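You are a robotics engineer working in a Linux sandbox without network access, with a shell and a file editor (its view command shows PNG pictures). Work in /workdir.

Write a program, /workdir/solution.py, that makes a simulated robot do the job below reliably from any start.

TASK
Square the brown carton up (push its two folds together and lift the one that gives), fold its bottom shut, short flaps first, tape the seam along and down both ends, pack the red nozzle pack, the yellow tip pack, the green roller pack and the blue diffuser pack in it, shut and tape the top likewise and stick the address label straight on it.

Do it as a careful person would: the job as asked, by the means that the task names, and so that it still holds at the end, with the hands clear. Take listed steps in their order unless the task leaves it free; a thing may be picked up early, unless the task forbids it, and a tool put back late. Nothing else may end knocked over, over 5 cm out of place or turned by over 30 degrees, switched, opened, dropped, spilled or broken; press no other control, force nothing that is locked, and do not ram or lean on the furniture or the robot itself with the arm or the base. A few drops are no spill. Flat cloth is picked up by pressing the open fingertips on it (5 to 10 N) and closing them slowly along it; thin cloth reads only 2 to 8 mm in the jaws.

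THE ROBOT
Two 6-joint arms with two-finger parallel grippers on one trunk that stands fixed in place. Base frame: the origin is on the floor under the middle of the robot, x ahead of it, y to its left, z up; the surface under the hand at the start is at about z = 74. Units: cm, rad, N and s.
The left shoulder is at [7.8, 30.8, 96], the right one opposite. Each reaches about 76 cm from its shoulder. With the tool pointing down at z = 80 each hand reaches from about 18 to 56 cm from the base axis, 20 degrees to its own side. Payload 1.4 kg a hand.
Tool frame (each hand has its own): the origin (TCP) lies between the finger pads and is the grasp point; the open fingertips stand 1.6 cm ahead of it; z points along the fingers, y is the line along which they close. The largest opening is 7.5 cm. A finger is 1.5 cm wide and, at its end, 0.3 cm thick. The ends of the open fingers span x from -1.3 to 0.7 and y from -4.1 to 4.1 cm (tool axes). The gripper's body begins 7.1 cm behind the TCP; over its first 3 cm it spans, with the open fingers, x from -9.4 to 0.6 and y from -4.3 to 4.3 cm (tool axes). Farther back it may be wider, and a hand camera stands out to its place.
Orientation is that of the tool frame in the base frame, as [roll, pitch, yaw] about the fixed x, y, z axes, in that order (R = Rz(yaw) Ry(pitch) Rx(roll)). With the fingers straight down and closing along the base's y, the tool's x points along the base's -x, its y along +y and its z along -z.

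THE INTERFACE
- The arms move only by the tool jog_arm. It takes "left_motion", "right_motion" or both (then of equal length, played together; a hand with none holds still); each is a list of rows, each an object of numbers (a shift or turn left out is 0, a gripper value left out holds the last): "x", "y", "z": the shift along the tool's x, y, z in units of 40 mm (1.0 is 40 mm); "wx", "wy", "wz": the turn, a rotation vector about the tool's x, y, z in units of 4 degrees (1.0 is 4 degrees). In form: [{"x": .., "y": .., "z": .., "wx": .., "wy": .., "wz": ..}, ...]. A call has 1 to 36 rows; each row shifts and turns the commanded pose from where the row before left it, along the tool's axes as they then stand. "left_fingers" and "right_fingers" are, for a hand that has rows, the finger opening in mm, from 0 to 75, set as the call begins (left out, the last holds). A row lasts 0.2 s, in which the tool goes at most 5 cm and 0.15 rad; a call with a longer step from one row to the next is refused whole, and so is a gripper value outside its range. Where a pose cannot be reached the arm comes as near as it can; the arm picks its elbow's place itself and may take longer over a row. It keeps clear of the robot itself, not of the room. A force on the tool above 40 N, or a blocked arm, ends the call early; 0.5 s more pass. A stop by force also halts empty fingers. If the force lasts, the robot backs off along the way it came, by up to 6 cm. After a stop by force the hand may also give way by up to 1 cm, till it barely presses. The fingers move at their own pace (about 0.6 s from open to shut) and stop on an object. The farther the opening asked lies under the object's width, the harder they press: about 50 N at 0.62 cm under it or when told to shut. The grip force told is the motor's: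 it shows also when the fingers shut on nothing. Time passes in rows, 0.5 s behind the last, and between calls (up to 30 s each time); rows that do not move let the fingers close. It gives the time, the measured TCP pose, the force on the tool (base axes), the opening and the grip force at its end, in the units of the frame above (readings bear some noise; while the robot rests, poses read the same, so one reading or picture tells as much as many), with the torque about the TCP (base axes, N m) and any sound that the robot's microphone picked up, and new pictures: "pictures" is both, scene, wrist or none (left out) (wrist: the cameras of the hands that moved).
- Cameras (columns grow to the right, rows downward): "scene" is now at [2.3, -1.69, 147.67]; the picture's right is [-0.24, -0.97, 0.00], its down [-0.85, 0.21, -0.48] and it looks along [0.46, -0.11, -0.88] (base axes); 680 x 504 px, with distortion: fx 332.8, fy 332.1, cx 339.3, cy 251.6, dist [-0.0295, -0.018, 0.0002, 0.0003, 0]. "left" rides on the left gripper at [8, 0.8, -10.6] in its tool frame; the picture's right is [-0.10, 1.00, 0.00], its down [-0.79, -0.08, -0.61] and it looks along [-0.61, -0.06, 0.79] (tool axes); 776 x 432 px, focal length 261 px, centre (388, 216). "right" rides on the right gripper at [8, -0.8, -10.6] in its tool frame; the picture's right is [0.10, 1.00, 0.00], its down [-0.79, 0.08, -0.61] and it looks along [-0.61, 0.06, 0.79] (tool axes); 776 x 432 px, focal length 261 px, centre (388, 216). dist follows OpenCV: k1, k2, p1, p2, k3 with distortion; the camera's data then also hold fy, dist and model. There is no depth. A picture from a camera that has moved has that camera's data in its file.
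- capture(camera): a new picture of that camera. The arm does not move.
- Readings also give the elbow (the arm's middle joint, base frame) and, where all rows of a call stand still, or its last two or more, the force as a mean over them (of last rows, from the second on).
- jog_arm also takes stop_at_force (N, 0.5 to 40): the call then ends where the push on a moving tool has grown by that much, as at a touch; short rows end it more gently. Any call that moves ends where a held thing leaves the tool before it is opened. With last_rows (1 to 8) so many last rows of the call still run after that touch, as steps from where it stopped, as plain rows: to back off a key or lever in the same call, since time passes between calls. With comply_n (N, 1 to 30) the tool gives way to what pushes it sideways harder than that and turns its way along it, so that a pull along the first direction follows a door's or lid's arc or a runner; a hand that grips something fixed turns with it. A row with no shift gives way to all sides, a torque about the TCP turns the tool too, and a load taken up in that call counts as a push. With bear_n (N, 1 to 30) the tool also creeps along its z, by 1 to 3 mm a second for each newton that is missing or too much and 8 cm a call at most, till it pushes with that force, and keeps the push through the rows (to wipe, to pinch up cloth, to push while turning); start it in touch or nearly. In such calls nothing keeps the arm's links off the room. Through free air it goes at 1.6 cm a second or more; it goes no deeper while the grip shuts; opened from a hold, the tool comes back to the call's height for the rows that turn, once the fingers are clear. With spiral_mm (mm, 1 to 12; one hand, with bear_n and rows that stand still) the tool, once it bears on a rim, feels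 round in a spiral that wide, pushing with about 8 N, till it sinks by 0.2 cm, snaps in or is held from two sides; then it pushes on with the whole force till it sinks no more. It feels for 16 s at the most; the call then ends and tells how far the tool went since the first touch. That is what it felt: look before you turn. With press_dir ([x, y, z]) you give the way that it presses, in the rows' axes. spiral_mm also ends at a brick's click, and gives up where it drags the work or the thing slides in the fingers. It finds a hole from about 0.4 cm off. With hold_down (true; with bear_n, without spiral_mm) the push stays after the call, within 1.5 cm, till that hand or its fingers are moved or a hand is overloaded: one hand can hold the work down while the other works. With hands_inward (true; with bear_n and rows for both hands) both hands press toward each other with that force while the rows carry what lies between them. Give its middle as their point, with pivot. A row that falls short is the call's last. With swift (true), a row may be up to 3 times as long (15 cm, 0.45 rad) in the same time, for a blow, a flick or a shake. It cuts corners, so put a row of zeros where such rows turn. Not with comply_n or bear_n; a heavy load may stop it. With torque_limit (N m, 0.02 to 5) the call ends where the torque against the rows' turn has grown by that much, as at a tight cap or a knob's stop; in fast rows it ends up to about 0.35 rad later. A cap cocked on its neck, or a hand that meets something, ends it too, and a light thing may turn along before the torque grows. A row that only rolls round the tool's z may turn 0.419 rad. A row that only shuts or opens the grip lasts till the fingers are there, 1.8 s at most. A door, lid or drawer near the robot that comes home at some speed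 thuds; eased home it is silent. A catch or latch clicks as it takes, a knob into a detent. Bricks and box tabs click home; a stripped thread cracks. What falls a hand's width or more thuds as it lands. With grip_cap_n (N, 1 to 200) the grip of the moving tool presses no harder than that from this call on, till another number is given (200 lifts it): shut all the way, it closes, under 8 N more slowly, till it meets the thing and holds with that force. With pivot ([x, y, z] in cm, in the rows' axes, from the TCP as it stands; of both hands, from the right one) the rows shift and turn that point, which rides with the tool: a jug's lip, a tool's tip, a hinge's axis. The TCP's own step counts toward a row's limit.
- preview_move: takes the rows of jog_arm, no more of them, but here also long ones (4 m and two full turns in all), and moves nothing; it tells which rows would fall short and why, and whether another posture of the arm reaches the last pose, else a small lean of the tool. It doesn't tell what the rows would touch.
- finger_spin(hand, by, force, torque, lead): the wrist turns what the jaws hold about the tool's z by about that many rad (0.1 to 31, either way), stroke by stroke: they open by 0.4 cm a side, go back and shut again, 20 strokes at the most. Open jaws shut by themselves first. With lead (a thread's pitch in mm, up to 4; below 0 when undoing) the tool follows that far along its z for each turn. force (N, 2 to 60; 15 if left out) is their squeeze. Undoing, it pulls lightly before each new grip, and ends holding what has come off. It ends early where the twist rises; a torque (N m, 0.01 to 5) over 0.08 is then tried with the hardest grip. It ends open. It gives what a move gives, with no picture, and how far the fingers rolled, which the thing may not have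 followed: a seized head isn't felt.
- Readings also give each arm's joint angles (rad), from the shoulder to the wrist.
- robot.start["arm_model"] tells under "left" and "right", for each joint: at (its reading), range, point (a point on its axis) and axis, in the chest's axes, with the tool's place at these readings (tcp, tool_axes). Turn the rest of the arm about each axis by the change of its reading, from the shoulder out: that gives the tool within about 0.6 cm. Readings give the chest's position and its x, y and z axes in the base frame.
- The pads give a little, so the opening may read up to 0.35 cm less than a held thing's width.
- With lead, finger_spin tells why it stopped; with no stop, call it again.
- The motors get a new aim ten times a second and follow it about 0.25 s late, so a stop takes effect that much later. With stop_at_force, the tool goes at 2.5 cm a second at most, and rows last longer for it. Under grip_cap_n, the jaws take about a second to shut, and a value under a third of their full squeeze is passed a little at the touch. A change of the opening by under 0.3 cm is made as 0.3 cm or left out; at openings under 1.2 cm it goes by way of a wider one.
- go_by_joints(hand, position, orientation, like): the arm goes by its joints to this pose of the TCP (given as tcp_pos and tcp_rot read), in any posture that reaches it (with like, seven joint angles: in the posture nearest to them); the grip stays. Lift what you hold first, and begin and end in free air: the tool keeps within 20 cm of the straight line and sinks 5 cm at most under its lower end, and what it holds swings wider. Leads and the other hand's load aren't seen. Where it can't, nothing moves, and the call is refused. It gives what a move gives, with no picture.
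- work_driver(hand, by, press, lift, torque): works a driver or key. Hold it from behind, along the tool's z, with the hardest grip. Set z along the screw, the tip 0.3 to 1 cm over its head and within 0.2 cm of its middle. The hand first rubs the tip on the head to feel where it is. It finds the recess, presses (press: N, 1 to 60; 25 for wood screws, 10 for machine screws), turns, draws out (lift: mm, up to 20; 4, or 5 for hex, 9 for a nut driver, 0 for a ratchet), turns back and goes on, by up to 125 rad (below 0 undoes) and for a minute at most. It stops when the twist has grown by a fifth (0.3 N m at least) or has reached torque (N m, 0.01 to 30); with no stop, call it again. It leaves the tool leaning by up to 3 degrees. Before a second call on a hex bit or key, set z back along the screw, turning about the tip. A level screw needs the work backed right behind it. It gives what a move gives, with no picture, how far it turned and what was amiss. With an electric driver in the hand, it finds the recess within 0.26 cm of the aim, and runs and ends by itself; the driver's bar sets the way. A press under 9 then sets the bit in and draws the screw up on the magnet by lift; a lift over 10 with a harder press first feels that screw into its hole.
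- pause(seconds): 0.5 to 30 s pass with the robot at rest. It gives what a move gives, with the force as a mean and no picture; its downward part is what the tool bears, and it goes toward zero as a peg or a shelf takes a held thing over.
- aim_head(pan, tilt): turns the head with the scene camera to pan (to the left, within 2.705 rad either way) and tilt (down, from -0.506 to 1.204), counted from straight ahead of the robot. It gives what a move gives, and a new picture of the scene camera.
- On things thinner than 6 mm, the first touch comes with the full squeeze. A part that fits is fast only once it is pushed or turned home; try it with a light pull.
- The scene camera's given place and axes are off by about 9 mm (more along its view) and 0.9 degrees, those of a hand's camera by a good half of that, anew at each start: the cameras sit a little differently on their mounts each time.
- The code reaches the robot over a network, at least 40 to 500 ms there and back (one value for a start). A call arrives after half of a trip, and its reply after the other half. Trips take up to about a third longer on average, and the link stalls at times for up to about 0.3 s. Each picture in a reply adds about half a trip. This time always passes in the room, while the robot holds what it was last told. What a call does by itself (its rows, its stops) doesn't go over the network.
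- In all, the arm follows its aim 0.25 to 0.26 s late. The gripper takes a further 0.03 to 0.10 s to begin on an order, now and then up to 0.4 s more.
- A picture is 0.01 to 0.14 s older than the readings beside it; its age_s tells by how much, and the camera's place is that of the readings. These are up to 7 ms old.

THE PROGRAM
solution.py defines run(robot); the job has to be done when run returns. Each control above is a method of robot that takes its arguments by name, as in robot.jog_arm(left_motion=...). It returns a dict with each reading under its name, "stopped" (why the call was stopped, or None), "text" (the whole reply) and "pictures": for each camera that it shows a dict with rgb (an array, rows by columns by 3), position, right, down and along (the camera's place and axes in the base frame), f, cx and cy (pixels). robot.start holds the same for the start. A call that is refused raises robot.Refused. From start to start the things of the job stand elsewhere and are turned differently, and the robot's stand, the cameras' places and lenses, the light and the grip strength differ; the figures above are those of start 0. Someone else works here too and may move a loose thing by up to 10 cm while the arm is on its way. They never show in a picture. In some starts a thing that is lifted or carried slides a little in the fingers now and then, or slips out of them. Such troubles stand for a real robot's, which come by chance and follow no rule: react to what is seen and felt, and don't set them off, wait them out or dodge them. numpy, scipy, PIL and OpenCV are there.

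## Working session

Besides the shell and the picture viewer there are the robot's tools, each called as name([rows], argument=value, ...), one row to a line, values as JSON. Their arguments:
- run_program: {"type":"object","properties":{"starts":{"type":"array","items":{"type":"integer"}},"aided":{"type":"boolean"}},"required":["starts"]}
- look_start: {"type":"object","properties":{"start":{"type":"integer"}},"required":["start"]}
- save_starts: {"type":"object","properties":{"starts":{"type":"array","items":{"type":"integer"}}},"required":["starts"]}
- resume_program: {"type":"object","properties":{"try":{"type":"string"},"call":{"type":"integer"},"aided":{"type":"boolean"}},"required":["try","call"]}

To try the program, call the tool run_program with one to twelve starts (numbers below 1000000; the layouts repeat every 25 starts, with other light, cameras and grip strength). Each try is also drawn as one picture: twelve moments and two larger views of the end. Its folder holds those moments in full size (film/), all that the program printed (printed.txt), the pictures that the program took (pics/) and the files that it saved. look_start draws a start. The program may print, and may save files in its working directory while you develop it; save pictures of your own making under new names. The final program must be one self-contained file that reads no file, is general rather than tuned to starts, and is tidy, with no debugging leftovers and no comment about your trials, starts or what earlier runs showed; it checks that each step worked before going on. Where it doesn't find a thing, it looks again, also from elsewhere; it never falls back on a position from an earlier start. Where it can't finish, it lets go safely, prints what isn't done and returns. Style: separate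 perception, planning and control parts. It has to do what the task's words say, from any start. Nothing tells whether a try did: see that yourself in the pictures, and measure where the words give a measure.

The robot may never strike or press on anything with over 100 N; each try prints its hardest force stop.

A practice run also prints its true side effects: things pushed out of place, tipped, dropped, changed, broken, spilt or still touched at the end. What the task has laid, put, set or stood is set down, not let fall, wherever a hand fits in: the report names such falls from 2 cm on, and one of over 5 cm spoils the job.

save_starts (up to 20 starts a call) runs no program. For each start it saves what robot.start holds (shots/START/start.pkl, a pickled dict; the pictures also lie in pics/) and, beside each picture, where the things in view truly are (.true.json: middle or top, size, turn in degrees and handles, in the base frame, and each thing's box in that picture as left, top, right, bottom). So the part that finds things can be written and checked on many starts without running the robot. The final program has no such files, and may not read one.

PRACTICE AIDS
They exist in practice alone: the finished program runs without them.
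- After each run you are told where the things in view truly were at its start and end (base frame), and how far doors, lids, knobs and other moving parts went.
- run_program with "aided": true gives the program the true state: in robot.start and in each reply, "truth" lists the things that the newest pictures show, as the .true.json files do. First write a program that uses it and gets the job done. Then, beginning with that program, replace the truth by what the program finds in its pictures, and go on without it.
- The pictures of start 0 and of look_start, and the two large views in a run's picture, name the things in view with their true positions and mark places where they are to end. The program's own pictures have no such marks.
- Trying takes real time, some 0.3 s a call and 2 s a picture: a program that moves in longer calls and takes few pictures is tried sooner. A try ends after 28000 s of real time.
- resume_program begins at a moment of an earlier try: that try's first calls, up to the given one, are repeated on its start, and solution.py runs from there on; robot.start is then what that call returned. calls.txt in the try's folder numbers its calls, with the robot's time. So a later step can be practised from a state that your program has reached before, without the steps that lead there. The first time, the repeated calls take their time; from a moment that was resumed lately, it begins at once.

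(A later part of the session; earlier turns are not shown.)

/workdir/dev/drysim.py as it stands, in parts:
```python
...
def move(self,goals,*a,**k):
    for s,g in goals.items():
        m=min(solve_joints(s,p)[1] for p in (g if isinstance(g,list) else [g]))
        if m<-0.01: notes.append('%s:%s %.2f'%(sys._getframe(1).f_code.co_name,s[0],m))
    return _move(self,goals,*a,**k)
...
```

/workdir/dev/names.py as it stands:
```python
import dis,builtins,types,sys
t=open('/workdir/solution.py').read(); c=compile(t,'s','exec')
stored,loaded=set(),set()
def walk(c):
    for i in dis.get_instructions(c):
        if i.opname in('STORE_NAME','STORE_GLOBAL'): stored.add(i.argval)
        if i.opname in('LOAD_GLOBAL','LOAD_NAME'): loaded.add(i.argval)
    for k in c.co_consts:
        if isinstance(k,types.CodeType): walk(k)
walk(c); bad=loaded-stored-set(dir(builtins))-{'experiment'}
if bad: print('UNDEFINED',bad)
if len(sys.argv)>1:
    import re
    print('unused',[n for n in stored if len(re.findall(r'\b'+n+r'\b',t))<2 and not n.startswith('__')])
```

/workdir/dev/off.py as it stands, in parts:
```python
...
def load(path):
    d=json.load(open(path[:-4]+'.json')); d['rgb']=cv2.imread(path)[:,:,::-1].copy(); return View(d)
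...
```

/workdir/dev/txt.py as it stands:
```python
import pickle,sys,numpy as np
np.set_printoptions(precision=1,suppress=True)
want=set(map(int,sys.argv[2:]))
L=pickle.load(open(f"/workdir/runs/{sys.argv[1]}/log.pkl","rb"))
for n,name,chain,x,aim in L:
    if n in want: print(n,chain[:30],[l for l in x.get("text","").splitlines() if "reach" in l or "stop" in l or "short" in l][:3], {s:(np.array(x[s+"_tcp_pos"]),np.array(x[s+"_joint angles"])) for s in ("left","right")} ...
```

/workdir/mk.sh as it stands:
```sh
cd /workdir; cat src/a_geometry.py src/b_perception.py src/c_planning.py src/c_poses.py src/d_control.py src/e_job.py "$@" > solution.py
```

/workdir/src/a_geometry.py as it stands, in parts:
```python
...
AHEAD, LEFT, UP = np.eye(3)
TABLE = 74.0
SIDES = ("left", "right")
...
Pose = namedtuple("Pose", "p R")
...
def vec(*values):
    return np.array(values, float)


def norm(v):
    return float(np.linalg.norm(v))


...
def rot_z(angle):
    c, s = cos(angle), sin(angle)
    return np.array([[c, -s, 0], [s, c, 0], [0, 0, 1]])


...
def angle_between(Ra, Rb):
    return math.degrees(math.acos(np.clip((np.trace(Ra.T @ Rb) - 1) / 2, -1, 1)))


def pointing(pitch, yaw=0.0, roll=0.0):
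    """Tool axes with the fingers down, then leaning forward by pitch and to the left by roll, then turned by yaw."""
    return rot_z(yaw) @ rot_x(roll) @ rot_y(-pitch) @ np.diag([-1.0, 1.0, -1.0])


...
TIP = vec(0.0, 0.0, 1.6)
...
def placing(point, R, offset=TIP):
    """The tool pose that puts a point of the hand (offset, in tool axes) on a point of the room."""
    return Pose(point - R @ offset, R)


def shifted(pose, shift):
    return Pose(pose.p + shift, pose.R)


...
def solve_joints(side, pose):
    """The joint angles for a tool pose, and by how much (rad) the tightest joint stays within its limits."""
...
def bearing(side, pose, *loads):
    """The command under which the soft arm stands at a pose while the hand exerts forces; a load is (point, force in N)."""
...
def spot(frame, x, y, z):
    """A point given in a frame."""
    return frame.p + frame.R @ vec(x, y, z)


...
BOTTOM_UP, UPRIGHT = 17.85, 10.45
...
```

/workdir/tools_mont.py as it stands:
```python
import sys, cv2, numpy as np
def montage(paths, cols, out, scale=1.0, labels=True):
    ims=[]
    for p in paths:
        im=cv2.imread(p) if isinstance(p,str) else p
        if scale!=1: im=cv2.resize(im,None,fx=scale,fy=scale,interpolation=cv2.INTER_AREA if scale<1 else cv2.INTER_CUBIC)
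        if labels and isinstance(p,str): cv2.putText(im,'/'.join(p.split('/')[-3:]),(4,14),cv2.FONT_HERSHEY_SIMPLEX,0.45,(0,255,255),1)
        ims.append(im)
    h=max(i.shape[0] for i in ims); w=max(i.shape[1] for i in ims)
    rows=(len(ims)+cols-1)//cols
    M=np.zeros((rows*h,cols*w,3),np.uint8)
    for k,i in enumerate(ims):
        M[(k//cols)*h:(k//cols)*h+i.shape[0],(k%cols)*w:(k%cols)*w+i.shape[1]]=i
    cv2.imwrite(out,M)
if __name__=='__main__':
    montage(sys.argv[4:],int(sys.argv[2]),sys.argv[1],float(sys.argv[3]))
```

```bash
cd /workdir; for s in 0 2 7 12 3; do echo "== $s"; grep "fold_flap<" runs/104_start$s/trace.txt | grep -v "settle\|travel\|pause\|approach" | awk 'NR%2==1' | sed -E 's/fold_flap<fold_//; s/ \| C=/ C/' | cut -c1-150 | head -14; done
```

```text
== 0
#108 291 move<long_flaps<fold L[50.4 -2. 93.6] F[0 6 12] g0.0 R[41.5 -16.5 89.7] F[-2 -2 1] g7.4 C[42.2 -15.2 86.6],-33,t90 | bB=36
#121 336 move<long_flaps<fold L[52.2 3.2 89.9] F[-2 1 1] g0.0 R[46.9 -9.2 93.8] F[3 -1 12] g7.4 C[44.2 -11.7 86.6],-30,t90 | fB=90
== 2
#123 301 move<long_flaps<fold L[47.6 -1.6 94.3] F[1 6 13] g0.0 R[39.4 -16.4 89.2] F[-2 -3 0] g7.4 C[40.1 -14.3 86.6],-29,t90 | bB=33
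#130 323 move<long_flaps<fold L[45.9 0.5 90. ] F[0 6 1] g0.0 R[38.8 -15.5 92.5] F[-1 -7 18] g7.4 C[40.9 -14.7 86.6],-21,t90 | fB=24 | bT=6 | fT=-4
#146 368 move<long_flaps<fold L[47.6 -1.5 94.4] F[2 4 13] g0.0 R[39.2 -16. 89.3] F[-3 -2 1] g7.4 C[39.7 -13.9 86.6],-30,t90 | bB=35 | fT=5 | bT=-4
#153 390 move<long_flaps<fold L[46.6 0.1 90.3] F[0 6 2] g0.0 R[39.4 -15.8 92.6] F[-2 -9 17] g7.4 C[41.1 -14.8 86.6],-22,t90 | fB=24 | bT=7 | fT=-3
#168 434 move<long_flaps<fold L[48.6 3.1 90.1] F[1 6 2] g0.0 R[40. -12.4 92.5] F[0 -6 18] g7.4 C[41.8 -11.6 86.6],-28,t90 | fB=23 | bT=5 | fT=-4
#191 488 move<long_flaps<fold L[47.5 -1.4 94.3] F[-1 9 14] g0.0 R[39.4 -16. 89.3] F[-2 -3 -1] g7.4 C[39.5 -13.8 86.6],-31,t90 | bB=36 | fT=5 | bT=-4
#198 510 move<long_flaps<fold L[46.2 0.4 90. ] F[2 6 0] g0.0 R[38.9 -15.5 92.6] F[-1 -8 19] g7.4 C[40.7 -14.6 86.6],-23,t90 | fB=24 | bT=8 | fT=-2
#214 555 move<long_flaps<fold L[47.5 -1.2 94.3] F[2 4 13] g0.0 R[39.6 -15.9 89.3] F[-2 -2 -3] g7.4 C[39.9 -13.9 86.6],-30,t90 | bB=36 | fT=4 | bT=-3
#221 578 move<long_flaps<fold L[46.2 0.5 90.2] F[4 4 2] g0.0 R[39.2 -15.5 92.6] F[-3 -7 17] g7.4 C[40.8 -14.6 86.6],-22,t90 | fB=24 | bT=8 | fT=-4
#237 623 move<long_flaps<fold L[47.5 -1.1 94.3] F[1 5 13] g0.0 R[39.3 -15.9 89.2] F[1 -1 -1] g7.4 C[39.6 -13.6 86.6],-30,t90 | bB=36 | fT=5 | bT=-4
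#244 645 move<long_flaps<fold L[46.1 0.6 90. ] F[2 6 3] g0.0 R[38.9 -15.4 92.6] F[-2 -8 18] g7.4 C[40.5 -14.5 86.6],-23,t90 | fB=24 | bT=7 | fT=-3
#265 692 move<long_flaps<fold L[47.5 -1.1 94.1] F[0 7 12] g0.0 R[39.2 -15.8 89.1] F[-4 -2 -1] g7.3 C[39.6 -13.7 86.6],-31,t90 | bB=36 | fT=4 | bT=-3
#272 714 move<long_flaps<fold L[46. 0.8 90. ] F[0 7 4] g0.0 R[38.9 -15.1 92.6] F[-1 -8 19] g7.3 C[40.6 -14.2 86.6],-23,t90 | fB=24 | bT=7 | fT=-3
#288 759 move<long_flaps<fold L[47.5 -1.2 94.3] F[1 5 13] g0.0 R[39.4 -15.8 89. ] F[-1 -3 1] g7.4 C[39.6 -13.7 86.6],-31,t90 | bB=36 | fT=5 | bT=-3
== 7
#113 305 move<long_flaps<fold L[47.3 -2.2 93.4] F[0 6 12] g0.0 R[39.9 -17.8 89.5] F[-2 -2 0] g7.4 C[40. -15.9 86.6],-25,t90 | bB=38 | fT=4 | bT=-3
#127 347 move<long_flaps<fold L[48. 3.4 90. ] F[0 4 2] g0.0 R[40.2 -13.1 92.7] F[0 -6 18] g7.4 | fB=24
#136 382 move<long_flaps<fold L[48.4 4. 89.7] F[-2 3 0] g0.0 R[40.4 -12.5 92.8] F[-4 -7 21] g7.4 | fB=25
#152 431 move<long_flaps<fold L[46.6 -2.7 93.6] F[-3 5 12] g0.0 R[39.7 -16. 90. ] F[-1 0 0] g7.4 C[39.9 -14. 86.6],-29,t90 | bB=69 | fT=4
#159 456 move<long_flaps<fold L[47.2 -0.6 89.9] F[1 0 0] g0.0 R[41.6 -13.5 93.5] F[1 -2 15] g7.4 C[39.3 -15.6 86.6],-27,t90 | fB=90 | bT=6 | fT=-2
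#380 1003 move<long_flaps<fold L[47.4 -3.3 86.1] F[1 3 11] g0.0 R[39.9 -16.7 82.6] F[0 0 0] g7.4 | fT=68
#387 1027 move<long_flaps<fold L[48.4 0.3 82.5] F[0 1 1] g0.0 R[39.6 -15.2 85.3] F[-6 -8 21] g7.4 C[47.8 -0.9 79.2],-28,t90 | red=[42.8 -8.5 76.1],-34
#405 1078 move<long_flaps<fold L[48.4 1.6 82.4] F[3 0 -3] g0.0 R[42.5 -11.2 86. ] F[3 -4 16] g7.4 | bT=90 | rT=90
== 12
#97 270 move<long_flaps<fold L[49.7 -4. 93.8] F[0 0 1] g0.0 R[42. -15.6 90. ] F[0 -1 0] g7.4 STOPPED stopped in row 26 (left hand): the arm was blocke
#99 272 anchor<move<long_flaps
#113 316 move<long_flaps<fold L[53.5 4.5 98.7] F[-3 2 -1] g0.0 R[42. -19. 90.2] F[1 0 0] g7.4 C[45.1 -14.9 86.6],-26,t90 | bB=53
#127 359 move<long_flaps<fold L[53.8 5.1 90. ] F[-1 -1 0] g0.0 R[39.9 -16.9 99.5] F[4 2 1] g7.4 | fB=53
== 3
#120 336 move<long_flaps<fold L[47.1 -1.8 93.6] F[-2 7 14] g0.0 R[39.2 -17.2 89.6] F[-2 -2 -1] g7.4 C[40.4 -15.5 86.6],-26,t90 | bB=39 | bT=-3
#135 380 move<long_flaps<fold L[48.3 4. 89.9] F[0 5 1] g0.0 R[40.4 -12.1 93.1] F[0 -8 17] g7.4 C[42.5 -11.9 86.6],-22,t90 | fB=25 | bT=5 | fT=-3
#151 431 move<long_flaps<fold L[48.3 2.3 89.9] F[0 4 -1] g0.0 R[39.6 -13.3 93.1] F[-2 -8 18] g7.4 C[41.6 -13.2 86.6],-25,t90 | fB=26 | bT=8 | fT=-4
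#167 482 move<long_flaps<fold L[48.1 2.4 89.9] F[-2 5 2] g0.0 R[39.6 -13.4 93.1] F[0 -7 19] g7.4 C[41.5 -13.1 86.6],-24,t90 | fB=26 | bT=6 | fT=-4
#189 539 move<long_flaps<fold L[45.6 -3. 93.2] F[-3 3 10] g0.0 R[39.4 -15.9 90.2] F[-2 1 0] g7.4 C[40.6 -14. 86.6],-27,t90 | bB=90
#196 563 move<long_flaps<fold L[48.4 2.2 90. ] F[0 5 2] g0.0 R[41. -13.8 93.2] F[-1 -6 16] g7.4 C[41.4 -12.9 86.6],-23,t90 | fB=24 | bT=4
#212 613 move<long_flaps<fold L[49.2 2.7 90.1] F[1 4 0] g0.0 R[40.7 -12.9 93.2] F[1 -6 17] g7.4 C[41.1 -12. 86.6],-26,t90 | fB=23 | bT=4 | fT=-2
#228 663 move<long_flaps<fold L[48.3 1.8 90. ] F[2 -1 -1] g0.0 R[42.3 -11. 94. ] F[1 -2 15] g7.4 C[40.7 -13.6 86.6],-26,t90 | fB=90 | bT=6
#445 1228 move<long_flaps<fold L[47.1 -2.7 86.2] F[-1 6 13] g0.0 R[39.7 -16.6 83.1] F[0 -2 -1] g7.4 | fT=69 | bT=-6
#452 1253 move<long_flaps<fold L[47. 0. 82.7] F[0 0 0] g0.0 R[39.6 -16. 85.8] F[-1 -8 17] g7.4 C[46.8 -1.4 79.2],-23,t90 | red=[42.4 -10.7 76. ],159,t
#468 1303 move<long_flaps<fold L[48.3 1.8 82.5] F[-1 0 1] g0.0 R[43.4 -11. 86.7] F[2 -2 14] g7.4 | bT=90 | rT=90
```

```bash
cd /workdir/dev; cat lib.py | head -30; cat > t_fold.py <<'EOF'
from lib import *
import sys
def tip(x,s,off=TIP):
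    R=Rotation.from_euler('xyz',x[s+'_tcp_rot']).as_matrix(); return np.array(x[s+'_tcp_pos'])+R@off,R
for run in sys.argv[1:]:
    log=pickle.load(open(f'/workdir/runs/{run}/log.pkl','rb')); T={}
    for n,name,chain,x,aim in log:
        for t in x.get('truth') or []: T[t['name']]=t
        if chain.startswith('move<fold_flap') and name=='jog_arm':
            C=T['brown carton']; top=BOTTOM_UP if C['centre'][2]>83 else UPRIGHT
            yaw=C['yaw']+90; c=np.array(C['centre']); A=rot_z(yaw)@AHEAD
            sgn=1 if top==BOTTOM_UP else -1
            mid=c+A*7.7*sgn
            o=[]
            for s,sg in (('left',1),('right',-1)):
                p,R=tip(x,s); d=p-mid
                F=np.array(x[s+'_contact_force'])
                o.append('%s in %5.1f up %5.1f al %4.1f Fin %3.0f Fz %3.0f'%(s[0],7.7-sg*d@A,p[2]-74-top+.25,d@rot_z(yaw)@LEFT,F@A*sg,F[2]))
            fl=[T[k]['now'] for k in T if ('back' in k or 'front' in k) and ('bottom' if top==BOTTOM_UP else 'top') in k]
            if 'up  1' not in o[0][:20] or 1: print(run[4:],n,'yaw %.0f'%yaw,*o,np.round(fl))
EOF
python3 t_fold.py 104_start0 104_start7 104_start12 104_start3 | awk '{ if ($9<3 && $20<3) print }' | cut -c1-160
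```

```text
import sys,json,pickle,glob,os,time
sys.path.insert(0,'/workdir')
from tools_mont import montage
for f in ('a_geometry','b_perception','c_planning','c_poses'): exec(open(f'/workdir/src/{f}.py').read())
np.set_printoptions(precision=2,suppress=True,linewidth=170)
def pic(path):
    d=json.load(open(path[:-4]+'.json')); d['rgb']=cv2.imread(path)[:,:,::-1].copy(); return d
def truth(s):
    d={}
    for c in ['scene','right','left']:
        for t in json.load(open(f'/workdir/shots/{s}/pics/000_{c}.true.json'))['things']: d[t['name']]=t
    return d
def overlay(v,parts,k=3,pad=25,im=None):
    im=cv2.resize(v.rgb[:,:,::-1].copy(),None,fx=k,fy=k,interpolation=cv2.INTER_CUBIC)
    for p in parts:
        h=cv2.convexHull(((v.project(p)+.5)*k-.5).astype(np.float32)); cv2.polylines(im,[np.round(h*8).astype(np.int32)],True,(255,255,0),1,cv2.LINE_AA,3)
    P=v.project(np.vstack(parts)); a=np.maximum(P.min(0)-pad,0).astype(int)*k; b=(P.max(0)+pad).astype(int)*k
    return im[a[1]:b[1],a[0]:b[0]]
start0 108 yaw 57 l in   0.6 up   1.0 al -0.7 Fin   4 Fz  12 r in  -0.2 up  -2.8 al -0.1 Fin   3 Fz   1 [36. -1.]
start0 121 yaw 60 l in  -0.4 up  -2.3 al -0.4 Fin   0 Fz   1 r in   4.3 up   0.8 al -1.2 Fin  -1 Fz  12 [20. 90.]
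start7 113 yaw 65 l in   0.6 up   0.7 al -1.8 Fin   6 Fz  12 r in  -0.5 up  -2.9 al -0.7 Fin   2 Fz  -0 [-0. 38.]
start7 127 yaw 64 l in  -0.6 up  -2.2 al -0.6 Fin   4 Fz   2 r in  -0.5 up  -0.4 al  0.3 Fin   6 Fz  18 [24. 22.]
start7 136 yaw 62 l in  -0.8 up  -2.5 al -0.6 Fin   2 Fz   0 r in  -0.5 up  -0.3 al -0.1 Fin   8 Fz  21 [25. 22.]
start7 152 yaw 61 l in   3.0 up   1.0 al -1.4 Fin   3 Fz  12 r in  -0.5 up  -2.5 al -0.7 Fin   1 Fz   0 [16. 69.]
start7 159 yaw 63 l in  -0.4 up  -2.2 al -1.2 Fin   1 Fz   0 r in   3.7 up   0.5 al -1.1 Fin   2 Fz  15 [90. 39.]
start7 380 yaw 62 l in   2.7 up   0.9 al -1.9 Fin   3 Fz  11 r in  -0.6 up  -2.4 al -0.6 Fin   0 Fz  -0 [ 68. -11.]
start7 387 yaw 62 l in  -0.3 up  -2.2 al -1.0 Fin   1 Fz   1 r in  -0.5 up  -0.3 al  0.5 Fin   9 Fz  21 [39. 24.]
start7 405 yaw 61 l in  -0.7 up  -2.4 al -0.6 Fin   1 Fz  -3 r in   3.8 up   0.5 al -0.7 Fin   3 Fz  16 [39. 90.]
start12 97 yaw 60 l in   4.2 up   1.3 al -1.4 Fin   0 Fz   1 r in  -0.5 up  -2.4 al  0.4 Fin   0 Fz  -0 [69.  0.]
start12 111 yaw 65 l in   5.1 up  -0.7 al  0.5 Fin  -0 Fz  10 r in  -1.0 up  -2.1 al  0.3 Fin  -0 Fz  -0 [90.  0.]
start12 125 yaw 58 l in  -1.0 up  -2.3 al -0.5 Fin   2 Fz   2 r in   4.3 up   1.2 al -0.7 Fin   0 Fz  14 [53. 90.]
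start3 120 yaw 64 l in   0.8 up   0.9 al -1.0 Fin   6 Fz  14 r in  -0.8 up  -2.9 al  0.3 Fin   2 Fz  -1 [39. -1.]
start3 135 yaw 68 l in  -0.3 up  -2.3 al -0.3 Fin   5 Fz   1 r in  -0.3 up   0.0 al  1.9 Fin   7 Fz  17 [23. 25.]
start3 151 yaw 65 l in  -0.3 up  -2.3 al -0.4 Fin   4 Fz  -1 r in  -0.3 up   0.0 al  1.7 Fin   8 Fz  18 [23. 26.]
start3 167 yaw 66 l in  -0.2 up  -2.3 al -0.6 Fin   4 Fz   2 r in  -0.4 up   0.1 al  1.6 Fin   7 Fz  19 [25. 26.]
start3 189 yaw 63 l in   4.1 up   0.6 al -0.4 Fin   2 Fz  10 r in  -0.9 up  -2.3 al  0.2 Fin   0 Fz  -0 [90. 18.]
start3 196 yaw 67 l in  -0.2 up  -2.2 al -1.5 Fin   5 Fz   2 r in  -0.3 up   0.1 al -0.0 Fin   6 Fz  16 [53. 24.]
start3 212 yaw 64 l in  -0.2 up  -2.1 al -1.8 Fin   4 Fz   0 r in  -0.3 up   0.2 al -0.0 Fin   5 Fz  17 [52. 23.]
start3 228 yaw 64 l in  -0.6 up  -2.2 al -0.9 Fin   0 Fz  -1 r in   3.8 up   1.1 al -0.4 Fin   1 Fz  15 [52. 90.]
start3 445 yaw 62 l in   2.4 up   1.0 al -1.4 Fin   5 Fz  13 r in  -0.8 up  -2.0 al -0.4 Fin   2 Fz  -1 [-6. 69.]
start3 452 yaw 67 l in  -0.2 up  -2.1 al -0.6 Fin   0 Fz   0 r in  -0.2 up   0.1 al  0.9 Fin   7 Fz  17 [27. 39.]
start3 468 yaw 63 l in  -0.8 up  -2.3 al -0.4 Fin  -1 Fz   1 r in   4.5 up   1.1 al -1.0 Fin   1 Fz  14 [90. 39.]
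```

```bash
cd /workdir; grep -B2 "STOPPED" runs/104_start12/trace.txt | grep -v "^--\|TROUBLE" | cut -c1-260; python3 dev/txt.py 104_start12 97 | cut -c1-600 | head -20
```

```text
#96 263 picture<scene<find<see_carton PIC
    find_carton  [47.2 -6.9 58.5 90.4 90.4  1.9 -1.5] misfit 0.02 seen 0.94
#97 270 move<fold_flap<fold_long_flaps<fold L[49.7 -4. 93.8] F[0 0 1] g0.0 R[42. -15.6 90. ] F[0 -1 0] g7.4 STOPPED stopped in row 26 (left hand): the arm was blocked (hand on something outside); the commanded pose is now the measured one | C=[43.3 -14.2 86.6]
#195 498 move<tape_seam<tape L[54.1 -2.1 92.9] F[-2 0 6] g0.0
#196 499 move<tape_seam<tape L[54.2 -2.2 92.7] F[3 -2 11] g0.0
#197 501 move<tape_seam<tape L[54.5 -2.6 93.3] F[1 1 1] g0.0 STOPPED stopped in row 4 (left hand): the arm was blocked (hand on something outside); the commanded pose is now the measured one
    find_carton  [ 48.3  -4.9  60.1  90.6  77.4  83.5 -11.1] misfit 0.03 seen 0.79
#220 564 move<travel<tape R[65.9 -22.2 118.7] F[5 0 -2] g2.2 | gun=[69.4 -23.9 113.1],16,t102
#221 566 move<travel<tape R[66.8 -16.3 111.5] F[-1 0 -4] g2.2 STOPPED stopped in row 5 (right hand): the arm was blocked; the commanded pose is now the measured one | gun=[67.3 -18.1 102.6],168,t88
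#284 693 move<tape_seam<tape L[54.4 -2.4 92.8] F[-7 2 4] g0.0
#285 695 move<tape_seam<tape L[54.5 -2.4 92.7] F[1 -1 10] g0.0
#286 697 move<tape_seam<tape L[55. -2.9 93.4] F[1 0 0] g0.0 STOPPED stopped in row 4 (left hand): the arm was blocked (hand on something outside); the commanded pose is now the measured one
    find_carton  [ 48.4  -4.8  60.1  82.4  77.9  83.6 -11.3] misfit 0.03 seen 0.79
#308 758 move<travel<tape R[67.3 -19.7 117.6] F[-3 0 -4] g2.2 | gun=[70.2 -21.4 109. ],24,t97
#309 760 move<travel<tape R[67.4 -16.9 107.6] F[4 0 -3] g2.2 STOPPED stopped in row 3 (right hand): the arm was blocked; the commanded pose is now the measured one SHORT | gun=[67.6 -18.8 100.4],170,t87
97 move<fold_flap<fold_long_flaps ['stops so far: 1', 'stopped in row 26 (left hand): the arm was blocked (hand on something outside); the commanded pose is now the measured one'] {'left': (array([49.7, -4. , 93.8]), array([ 0.6,  0.5,  0. ,  1.7,  0.1,  1.1, -1.6])), 'right': (array([ 42. , -15.6,  90. ]), array([ 0.2,  0.1,  0. ,  2.3, -0.1,  0.9, -0.6]))}
```

```bash
cd /workdir/dev; cat > t_lag.py <<'EOF'
from lib import *
rows=[]
for f in glob.glob('/workdir/runs/10[234]_*/log.pkl'):
    log=pickle.load(open(f,'rb'))
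    for (n,name,chain,x,_),(n2,name2,ch2,x2,aim) in zip(log,log[1:]):
        if name!='jog_arm' or x['stopped'] or 'out of reach' in x['text']: continue
        for s in SIDES:
            P=Pose(np.array(x[s+'_tcp_pos']),Rotation.from_euler('xyz',x[s+'_tcp_rot']).as_matrix()); A=Pose(*aim[s])
            dq=solve_joints(s,A)[0]-solve_joints(s,P)[0]
            rows.append((angle_between(P.R,A.R),norm(P.p-A.p),f.split('/')[3],n,s[0],chain[:34],np.round(dq,2),np.round(x[s+'_contact_force']),bool(x2['stopped'])))
for key in (0,1):
    for r in sorted(rows,key=lambda r:-r[key])[:8]: print('%.1f %.1f'%r[:2],*r[2:])
    print()
for r in rows:
    if r[-1] and r[0]>8: print('%.1f %.1f'%r[:2],*r[2:])
print(np.abs([r[6] for r in rows]).max(0))
EOF
python3 t_lag.py
```

```text
26.4 13.9 103_start0 241 l move<hold_flaps<tape [-0.    0.13  0.09  0.24 -0.   -0.01] [-1. -0. 22.] False
26.1 13.7 103_start0 242 l move<grip<hold_flaps<tape [ 0.    0.13  0.09  0.24 -0.03  0.01] [ 0.  0. 21.] False
26.1 13.7 103_start0 244 l move<go<tape_first_end<tape [ 0.    0.13  0.09  0.24 -0.03  0.01] [-0.  1. 20.] False
26.1 13.7 103_start0 245 l move<go<tape_first_end<tape [ 0.    0.13  0.09  0.24 -0.03  0.01] [ 0.  1. 21.] False
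26.1 13.7 103_start0 246 l move<go<tape_first_end<tape [ 0.    0.13  0.09  0.24 -0.03  0.02] [-0.  2. 21.] False
26.1 13.7 103_start0 251 l move<go<tape_first_end<tape [ 0.    0.13  0.09  0.24 -0.03  0.02] [-2.  1. 20.] False
26.1 13.7 103_start0 252 l move<go<tape_seam<tape [ 0.    0.13  0.09  0.24 -0.03  0.02] [ 1.  0. 21.] False
26.1 13.7 103_start0 253 l move<go<tape_seam<tape [ 0.    0.13  0.09  0.24 -0.03  0.02] [-0.  1. 20.] False

25.1 14.1 103_start2 126 l move<lead_flaps<fold_pair<fold [0.03 0.11 0.09 0.24 0.02 0.01] [ 1.  5. 18.] False
26.4 13.9 103_start0 241 l move<hold_flaps<tape [-0.    0.13  0.09  0.24 -0.   -0.01] [-1. -0. 22.] False
25.2 13.8 102_start2 123 l move<lead_flaps<fold_pair<fold [0.02 0.12 0.08 0.21 0.06 0.04] [-3.  7. 18.] True
26.1 13.7 103_start0 242 l move<grip<hold_flaps<tape [ 0.    0.13  0.09  0.24 -0.03  0.01] [ 0.  0. 21.] False
26.1 13.7 103_start0 244 l move<go<tape_first_end<tape [ 0.    0.13  0.09  0.24 -0.03  0.01] [-0.  1. 20.] False
26.1 13.7 103_start0 245 l move<go<tape_first_end<tape [ 0.    0.13  0.09  0.24 -0.03  0.01] [ 0.  1. 21.] False
26.1 13.7 103_start0 256 l move<go<roll<tape_seam [ 0.    0.13  0.09  0.24 -0.03  0.02] [ 0.  1. 21.] False
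26.1 13.7 103_start0 257 l move<go<roll<tape_seam [ 0.    0.13  0.09  0.24 -0.03  0.02] [-0.  0. 21.] False

16.3 8.8 104_start2 467 l move<hold_flaps<tape [ 0.    0.09  0.07  0.13 -0.06  0.01] [ 1.  0. 17.] True
20.0 11.5 104_start2 543 l move<go<tape_first_end<tape [ 0.    0.13  0.1   0.12 -0.11  0.06] [ 1.  0. 24.] True
11.4 6.5 104_start2 543 r move<go<tape_first_end<tape [-0.   -0.01 -0.14 -0.04 -0.06  0.  ] [-12.   1.  -9.] True
17.8 10.1 103_start0 120 l move<lead_flaps<fold_pair<fold [ 0.11  0.03  0.02  0.1  -0.18 -0.01] [ 8. 13.  4.] True
18.7 9.3 103_start0 199 l move<hold_flaps<tape [-0.04  0.11  0.02  0.17  0.1  -0.01] [ 3.  1. 15.] True
18.3 10.4 103_start0 343 l move<tape_seam<tape [0.   0.09 0.08 0.13 0.1  0.  ] [-1.  1. 14.] True
18.4 10.4 103_start0 411 l move<tape_seam<tape [-0.    0.1   0.06  0.14  0.1  -0.  ] [ 0. -1. 15.] True
16.5 8.4 103_start12 202 l move<lead_flaps<fold_pair<fold [0.   0.09 0.03 0.13 0.07 0.05] [-1.  4. 12.] True
16.7 8.7 103_start12 243 l move<lead_flaps<fold_pair<fold [0.02 0.07 0.05 0.15 0.02 0.03] [-0.  4.  9.] True
25.2 13.8 102_start2 123 l move<lead_flaps<fold_pair<fold [0.02 0.12 0.08 0.21 0.06 0.04] [-3.  7. 18.] True
14.2 7.8 104_start12 196 l move<tape_seam<tape [ 0.    0.09  0.02  0.13  0.08 -0.01] [ 3. -2. 11.] True
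13.9 7.8 104_start12 285 l move<tape_seam<tape [ 0.    0.07  0.06  0.11  0.08 -0.01] [ 1. -1. 10.] True
23.7 13.1 103_start2 149 l move<lead_flaps<fold_pair<fold [ 0.06  0.1   0.08  0.21 -0.07  0.03] [ 4.  7. 15.] True
9.4 5.4 103_start2 149 r move<lead_flaps<fold_pair<fold [0.01 0.08 0.05 0.03 0.02 0.01] [-4. -6. 19.] True
17.2 11.0 104_start7 592 l move<hold_flaps<tape [ 0.    0.12  0.1   0.08 -0.02  0.  ] [-4.  5. 26.] True
[0.12 0.16 0.24 0.38 0.24 0.28]
```

```bash
cd /workdir/dev; head -c 600 ../runs/104_start12/calls.txt; echo; grep -n "^19[5-7]\b" ../runs/104_start12/calls.txt | cut -c1-300; cat > t_lag.py <<'EOF'
from lib import *
rows=[]
def P(x,s): return Pose(np.array(x[s+'_tcp_pos']),Rotation.from_euler('xyz',x[s+'_tcp_rot']).as_matrix())
for f in glob.glob('/workdir/runs/10[0234]_*/log.pkl'):
    log=pickle.load(open(f,'rb'))
    for (_,_,_,x0,_),(n,name,chain,x,aim0),(n2,name2,ch2,x2,aim) in zip(log,log[1:],log[2:]):
        if name!='jog_arm' or x['stopped'] or 'out of reach' in x['text'] or 'left_tcp_pos' not in x0: continue
        for s in SIDES:
            A,A0=Pose(*aim[s]),Pose(*aim0[s]); da=norm(A.p-A0.p); dt=norm(P(x,s).p-P(x0,s).p)
            if da>2.5 and dt<0.25*da: rows.append((da,dt,norm(P(x,s).p-A.p),x['time_s']-x0['time_s'],f.split('/')[3],n,s[0],chain[:34],np.round(solve_joints(s,A)[0]-solve_joints(s,P(x,s))[0],2)))
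for r in sorted(rows,key=lambda r:-r[2])[:28]: print('aim %.1f tool %.1f lag %.1f t %.1f'%r[:4],*r[4:])
EOF
python3 t_lag.py
```

```text
1 5.5 s jog_arm
2 7.3 s aim_head
3 9.2 s aim_head
4 11.1 s aim_head
5 13.0 s aim_head
6 14.7 s aim_head
7 15.3 s capture
8 15.8 s capture
9 16.3 s capture
10 17.0 s capture
11 22.6 s jog_arm
12 23.7 s jog_arm
13 24.0 s capture
14 26.2 s jog_arm
15 29.1 s jog_arm
16 30.9 s jog_arm
17 34.2 s jog_arm
18 36.6 s jog_arm
19 38.4 s jog_arm
20 40.0 s jog_arm
21 46.0 s jog_arm
22 47.2 s jog_arm
23 47.5 s capture
24 49.4 s jog_arm
25 54.0 s jog_arm
26 55.8 s jog_arm
27 60.3 s jog_arm
28 62.2 s jog_arm
29 64.0 s jog_arm
30 65.6 s jog_arm
31 69.0 s jog_arm
32 70.0 s jog_arm
33 70.3 s capture
34 73.5 s jog
195:195 497.5 s jog_arm
196:196 499.1 s jog_arm
197:197 501.2 s jog_arm
aim 5.1 tool 1.0 lag 13.9 t 2.2 103_start0 241 l move<hold_flaps<tape [-0.    0.13  0.09  0.24 -0.   -0.01]
aim 2.6 tool 0.2 lag 13.8 t 1.4 102_start2 123 l move<lead_flaps<fold_pair<fold [0.02 0.12 0.08 0.21 0.06 0.04]
aim 4.9 tool 0.5 lag 12.9 t 2.2 102_start7 148 l move<hold_flaps<tape [-0.    0.12  0.1   0.19 -0.06 -0.  ]
aim 4.9 tool 0.7 lag 12.7 t 2.2 103_start7 180 l move<hold_flaps<tape [-0.01  0.12  0.1   0.2  -0.03  0.  ]
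aim 4.3 tool 0.6 lag 12.7 t 1.8 104_start2 595 l move<hold_flaps<tape [ 0.    0.14  0.09  0.18 -0.08  0.01]
aim 5.1 tool 1.0 lag 12.4 t 2.4 103_start0 309 l move<hold_flaps<tape [-0.    0.13  0.1   0.15 -0.02  0.01]
aim 4.3 tool 0.9 lag 12.4 t 2.0 104_start7 428 l move<hold_flaps<tape [ 0.01  0.11  0.1   0.16 -0.04  0.01]
aim 5.1 tool 1.0 lag 12.4 t 2.3 103_start0 377 l move<hold_flaps<tape [-0.    0.14  0.09  0.16 -0.02  0.01]
aim 4.3 tool 0.8 lag 12.3 t 2.1 104_start3 491 l move<hold_flaps<tape [ 0.    0.12  0.08  0.18 -0.06  0.01]
aim 4.2 tool 0.7 lag 12.2 t 1.8 104_start2 517 l move<hold_flaps<tape [ 0.01  0.13  0.1   0.15 -0.09  0.01]
aim 4.2 tool 0.9 lag 12.0 t 1.8 104_start2 402 l move<hold_flaps<tape [ 0.01  0.13  0.07  0.19  0.06 -0.03]
aim 4.4 tool 0.5 lag 11.9 t 2.1 104_start0 352 l move<hold_flaps<tape [ 0.    0.13  0.08  0.18  0.02 -0.03]
aim 4.4 tool 0.5 lag 11.9 t 2.1 104_start0 163 l move<hold_flaps<tape [ 0.    0.12  0.08  0.18  0.02 -0.02]
aim 4.4 tool 0.5 lag 11.8 t 2.0 104_start0 224 l move<hold_flaps<tape [ 0.    0.12  0.08  0.17  0.03 -0.02]
aim 3.7 tool 0.5 lag 11.8 t 1.6 102_start7 183 l move<tape_seam<tape [ 0.    0.14  0.08  0.13  0.11 -0.01]
aim 3.5 tool 0.3 lag 11.7 t 1.8 103_start7 215 l move<tape_seam<tape [-0.01  0.12  0.09  0.11  0.18 -0.  ]
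aim 4.2 tool 0.6 lag 11.7 t 2.1 104_start3 267 l move<hold_flaps<tape [-0.    0.12  0.08  0.19 -0.05 -0.  ]
aim 3.5 tool 0.6 lag 11.6 t 1.7 103_start2 148 l move<lead_flaps<fold_pair<fold [ 0.06  0.09  0.07  0.18 -0.09  0.02]
aim 4.4 tool 0.7 lag 11.6 t 1.9 104_start12 162 l move<hold_flaps<tape [ 0.    0.11  0.09  0.17 -0.02 -0.  ]
aim 4.4 tool 0.6 lag 11.5 t 2.1 104_start0 285 l move<hold_flaps<tape [ 0.01  0.12  0.07  0.18  0.04 -0.02]
aim 4.3 tool 0.6 lag 11.2 t 2.1 104_start3 737 l move<hold_flaps<tape [ 0.    0.13  0.08  0.11 -0.01 -0.01]
aim 4.3 tool 0.7 lag 11.2 t 2.1 104_start3 656 l move<hold_flaps<tape [ 0.    0.13  0.07  0.12 -0.   -0.01]
aim 4.3 tool 0.5 lag 11.1 t 2.1 104_start7 510 l move<hold_flaps<tape [ 0.    0.12  0.1   0.09 -0.02 -0.  ]
aim 4.3 tool 0.4 lag 11.1 t 2.1 104_start7 624 l move<hold_flaps<tape [ 0.    0.14  0.07  0.11 -0.03 -0.  ]
aim 4.3 tool 0.7 lag 11.0 t 2.1 104_start3 575 l move<hold_flaps<tape [ 0.01  0.14  0.07  0.11  0.   -0.  ]
aim 3.2 tool 0.2 lag 11.0 t 1.7 104_start3 610 l move<tape_seam<tape [-0.    0.11  0.06  0.12  0.17 -0.02]
aim 4.3 tool 0.7 lag 11.0 t 2.0 104_start7 592 l move<hold_flaps<tape [ 0.    0.12  0.1   0.08 -0.02  0.  ]
aim 3.2 tool 0.2 lag 10.9 t 1.7 104_start3 772 l move<tape_seam<tape [-0.    0.11  0.06  0.11  0.17 -0.01]
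```

```bash
cd /workdir; grep -h -o "^#[0-9]* [0-9]* [a-z_<]* .*stopped in row [0-9]* ([a-z]* hand): the arm was blocked[^;]*" runs/10[0-4]_*/trace.txt | sed -E 's/ L\[.*stopped in/ /; s/ R\[.*stopped in/ /' | cut -c1-140; cat > dev/x_blk.py <<'EOF'
def experiment(job, px):
    arms=job.arms
    for axes in (pointing(40,-75,-15), pointing(40,-75,0)):
      pose=placing(vec(42,26,TABLE), axes)
      for step,turn,df,wait in ((1.0,3.5,5,0),(2.5,8,5,0),(1.0,3.5,2.5,0),(0.5,2,5,0)):
        arms.move({"left":[shifted(pose,UP*8),shifted(pose,UP*1)]},step=4,turn=8)
        out=[]
        try:
            for f in np.arange(6,28,df):
                before=arms.pose("left")
                arms.move({"left":bearing("left",pose,(spot(pose,*TIP),-UP*f))},step=step,turn=turn,wait=wait)
                out.append("%.0f:%.0f/%.1f/%.2f"%(f,arms.reply["left_contact_force"][2],norm(arms.aim["left"].p-arms.pose("left").p),norm(before.p-arms.pose("left").p)))
        except Trouble as t: out.append("%.0f "%f+str(t)[19:75])
        print(step,df,*out)
        arms.move({"left":arms.pose("left")},step=4,turn=8)
EOF
./mkdev.py - - 0 dev/x_blk.py 2>&1 | tail -3; cat mkdev.py
```

```text
#124 301 move<lead_flaps<fold_pair<fold  row 5 (left hand): the arm was blocked
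#121 310 move<lead_flaps<fold_pair<fold  row 2 (left hand): the arm was blocked (hand on the other arm)
#200 493 move<hold_flaps<tape  row 7 (left hand): the arm was blocked (hand on something outside)
#344 803 move<tape_seam<tape  row 5 (left hand): the arm was blocked (hand on something outside)
#412 954 move<tape_seam<tape  row 5 (left hand): the arm was blocked (hand on something outside)
#136 358 move<lead_flaps<fold_pair<fold  row 8 (left hand): the arm was blocked (hand on the other arm)
#160 412 move<lead_flaps<fold_pair<fold  row 11 (left hand): the arm was blocked (hand on the other arm)
#203 523 move<lead_flaps<fold_pair<fold  row 3 (left hand): the arm was blocked
#244 630 move<lead_flaps<fold_pair<fold  row 9 (left hand): the arm was blocked
#150 361 move<lead_flaps<fold_pair<fold  row 2 (left hand): the arm was blocked (hand on something outside)
#97 270 move<fold_flap<fold_long_flaps<fold  row 26 (left hand): the arm was blocked (hand on something outside)
#197 501 move<tape_seam<tape  row 4 (left hand): the arm was blocked (hand on something outside)
#221 566 move<travel<tape  row 5 (right hand): the arm was blocked
#286 697 move<tape_seam<tape  row 4 (left hand): the arm was blocked (hand on something outside)
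#309 760 move<travel<tape  row 3 (right hand): the arm was blocked
#!/usr/bin/env python3
# mkdev.py [stop_after] [run step|cNN|nNN] [extras]
import sys,glob,pickle,base64,subprocess
subprocess.run(['sh','/workdir/mk.sh','dev/wrap.py']+sys.argv[4:])
t=open('/workdir/solution.py').read()
if len(sys.argv)>1 and sys.argv[1]!='-': t=t.replace('STOP_AFTER = None','STOP_AFTER = '+sys.argv[1])
if len(sys.argv)>3 and sys.argv[2]!='-':
    d=glob.glob(f'/workdir/runs/{sys.argv[2]}*')[0]; S=pickle.load(open(d+'/states.pkl','rb')); key=sys.argv[3]
    if key[0]=='n':
        n=int(key[1:]); L={e[0]:e for e in pickle.load(open(d+'/log.pkl','rb'))}
        s=list(max((s for s in S.values() if s[1]<=n),key=lambda s:s[1])); s[1]=n
        k=max(k for k in L if k<=n and 'left_tcp_pos' in L[k][3]); s[3]={a:b for a,b in L[k][3].items() if a!='truth'}
        aim=L[min(n+1,max(L))][4]
        s[2][1]['arms'][1]['aim']=('@dict',{h:('@nt','Pose',[('@np',v.tolist(),v.shape) for v in a]) for h,a in aim.items()})
        s[2][1]['eyes'][1]['head']=None
    else: s=S[int(key) if key.isdigit() else key]
    t=t.replace('RESUME = None','RESUME = '+repr(base64.b64encode(pickle.dumps(tuple(s),2)).decode())); print('resume',d,'call',s[1])
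open('/workdir/solution.py','w').write(t); compile(t,'solution.py','exec')
subprocess.run(['python3','/workdir/dev/names.py'])
```

```bash
cd /workdir; ./mkdev.py - - 0 dev/x_blk.py; grep -c "def experiment" solution.py
```

```text
1
```

run_program(starts=[0])

```text
start 0: the program ran to its end; ended at 88 s after 64 calls; force stops 0; side effects: none; picture: runs/105_start0/film.png
truly, at the start (base frame, cm): brown carton middle [43.6, -23.1, 74.2], turned -72.0 degrees; red nozzle pack middle [43.4, -3.7, 75.5], turned 99.0 degrees; brown carton inside top [39.4, -24.6, 81.8], turned -72.0 degrees; yellow tip pack middle [39.0, 8.3, 75.4], turned -92.0 degrees; green roller pack middle [61.9, 4.9, 75.6], turned 133.0 degrees; blue diffuser pack middle [54.4, 15.4, 75.5], turned 33.0 degrees; address label middle [73.7, -6.7, 81.5], turned -87.0 degrees; brown carton left bottom flap middle [34.4, -22.5, 74.8], turned to 0.0 degrees (shut 90.0, open 0.0); brown carton front bottom flap middle [35.2, -25.9, 74.2], turned to 0.0 degrees (shut 90.0, open 0.0); brown carton left wall middle [42.5, -19.8, 74.8], turned to 2.0 degrees (shut 90.0, open 0.0); brown carton back bottom flap middle [39.9, -40.2, 75.1], turned to 0.0 degrees (shut 90.0, open 0.0); brown carton left top flap middle [50.6, -17.1, 74.8], turned to 0.0 degrees (shut 90.0, open 0.0); brown carton front top flap middle [52.0, -20.4, 74.2], turned to 0.0 degrees (shut 90.0, open 0.0); brown carton back wall middle [48.3, -37.4, 75.1], turned to 178.0 degrees (shut 90.0, open 0.0); brown carton back top flap middle [56.7, -34.6, 75.1], turned to 0.0 degrees (shut 90.0, open 0.0)
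truly, at the end (base frame, cm): brown carton middle [43.6, -23.1, 74.2], turned -72.0 degrees; red nozzle pack middle [43.4, -3.7, 75.5], turned 99.0 degrees; brown carton inside top [39.4, -24.6, 81.8], turned -72.0 degrees; yellow tip pack middle [39.0, 8.3, 75.4], turned -92.0 degrees; green roller pack middle [61.9, 4.9, 75.6], turned 133.0 degrees; blue diffuser pack middle [54.4, 15.4, 75.5], turned 33.0 degrees; address label middle [73.7, -6.7, 81.5], turned -87.0 degrees; brown carton left bottom flap middle [34.4, -22.5, 74.8], turned to 0.0 degrees (shut 90.0, open 0.0); brown carton front bottom flap middle [35.2, -25.9, 74.2], turned to 0.0 degrees (shut 90.0, open 0.0); brown carton left wall middle [42.5, -19.8, 74.8], turned to 2.0 degrees (shut 90.0, open 0.0); brown carton back bottom flap middle [39.9, -40.2, 75.1], turned to 0.0 degrees (shut 90.0, open 0.0); brown carton left top flap middle [50.6, -17.1, 74.8], turned to 0.0 degrees (shut 90.0, open 0.0); brown carton front top flap middle [52.0, -20.4, 74.2], turned to 0.0 degrees (shut 90.0, open 0.0); brown carton back wall middle [48.3, -37.4, 75.1], turned to 178.0 degrees (shut 90.0, open 0.0); brown carton back top flap middle [56.7, -34.6, 75.1], turned to 0.0 degrees (shut 90.0, open 0.0)
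truly, parts that move: brown carton left bottom flap turns from 90 (shut) to 0 (open) degrees: 0 at the start, 0 to 0 on the way, 0 at the end; brown carton front bottom flap turns from 90 (shut) to 0 (open) degrees: 0 at the start, 0 to 0 on the way, 0 at the end; brown carton left wall turns from 90 (shut) to 0 (open) degrees: 2 at the start, 2 to 2 on the way, 2 at the end; brown carton back bottom flap turns from 90 (shut) to 0 (open) degrees: 0 at the start, 0 to 0 on the way, 0 at the end; brown carton left top flap turns from 90 (shut) to 0 (open) degrees: 0 at the start, 0 to 0 on the way, 0 at the end; brown carton front top flap turns from 90 (shut) to 0 (open) degrees: 0 at the start, 0 to 0 on the way, 0 at the end; brown carton back wall turns from 90 (shut) to 0 (open) degrees: 178 at the start, 178 to 178 on the way, 178 at the end; brown carton back top flap turns from 90 (shut) to 0 (open) degrees: 0 at the start, 0 to 0 on the way, 0 at the end
1.0 5 6:12/2.7/0.22 11:17/4.0/0.09 16:22/5.3/0.11 21:26/6.5/0.10 26:31/7.7/0.15
2.5 5 6:13/2.8/0.15 11:17/4.0/0.13 16:22/5.3/0.11 21:27/6.6/0.12 26:30/7.8/0.22
1.0 2.5 6:11/2.8/0.23 8:15/3.4/0.06 11:16/4.0/0.07 14:18/4.7/0.05 16:22/5.3/0.05 18:23/6.0/0.04 21:25/6.6/0.07 24:28/7.2/0.07 26:29/7.7/0.23
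0.5 5 6:13/2.7/0.23 11:17/4.0/0.10 16:22/5.3/0.10 21:25/6.6/0.10 26:30/7.8/0.17
1.0 5 6:9/1.9/1.27 11:14/3.5/0.12 16:19/5.1/0.12 21:22/6.7/0.08 26:28/8.1/0.28
2.5 5 6:10/2.0/1.00 11:14/3.6/0.14 16:20/5.1/0.11 21:24/6.7/0.10 26:27/8.1/0.35
1.0 2.5 6:9/2.0/1.17 8:13/2.7/0.19 11:13/3.5/0.11 14:17/4.3/0.11 16:20/5.1/0.04 18:23/5.9/0.08 21:24/6.7/0.07 24:24/7.4/0.09 26:27/8.0/0.21
0.5 5 6:9/1.9/1.17 11:15/3.5/0.10 16:18/5.1/0.11 21:22/6.7/0.12 26:29/8.1/0.29
DONE | 88 s, 64 calls, 0 pics | []
```

```bash
cd /workdir; sed -i 's/vec(42,26,TABLE)/vec(63,30,TABLE)/; s/pointing(40,-75,-15), pointing(40,-75,0)/pointing(50,-50,15), pointing(50,-20,0)/; s/((1.0,3.5,5,0),(2.5,8,5,0),(1.0,3.5,2.5,0),(0.5,2,5,0))/((1.0,3.5,5,0),(2.5,8,5,0),(1.0,3.5,2.5,0),(4.5,8,5,0))/; s/np.arange(6,28,df)/np.arange(6,27,df)/' dev/x_blk.py; ./mkdev.py - - 0 dev/x_blk.py
```

```text
(no output)
```

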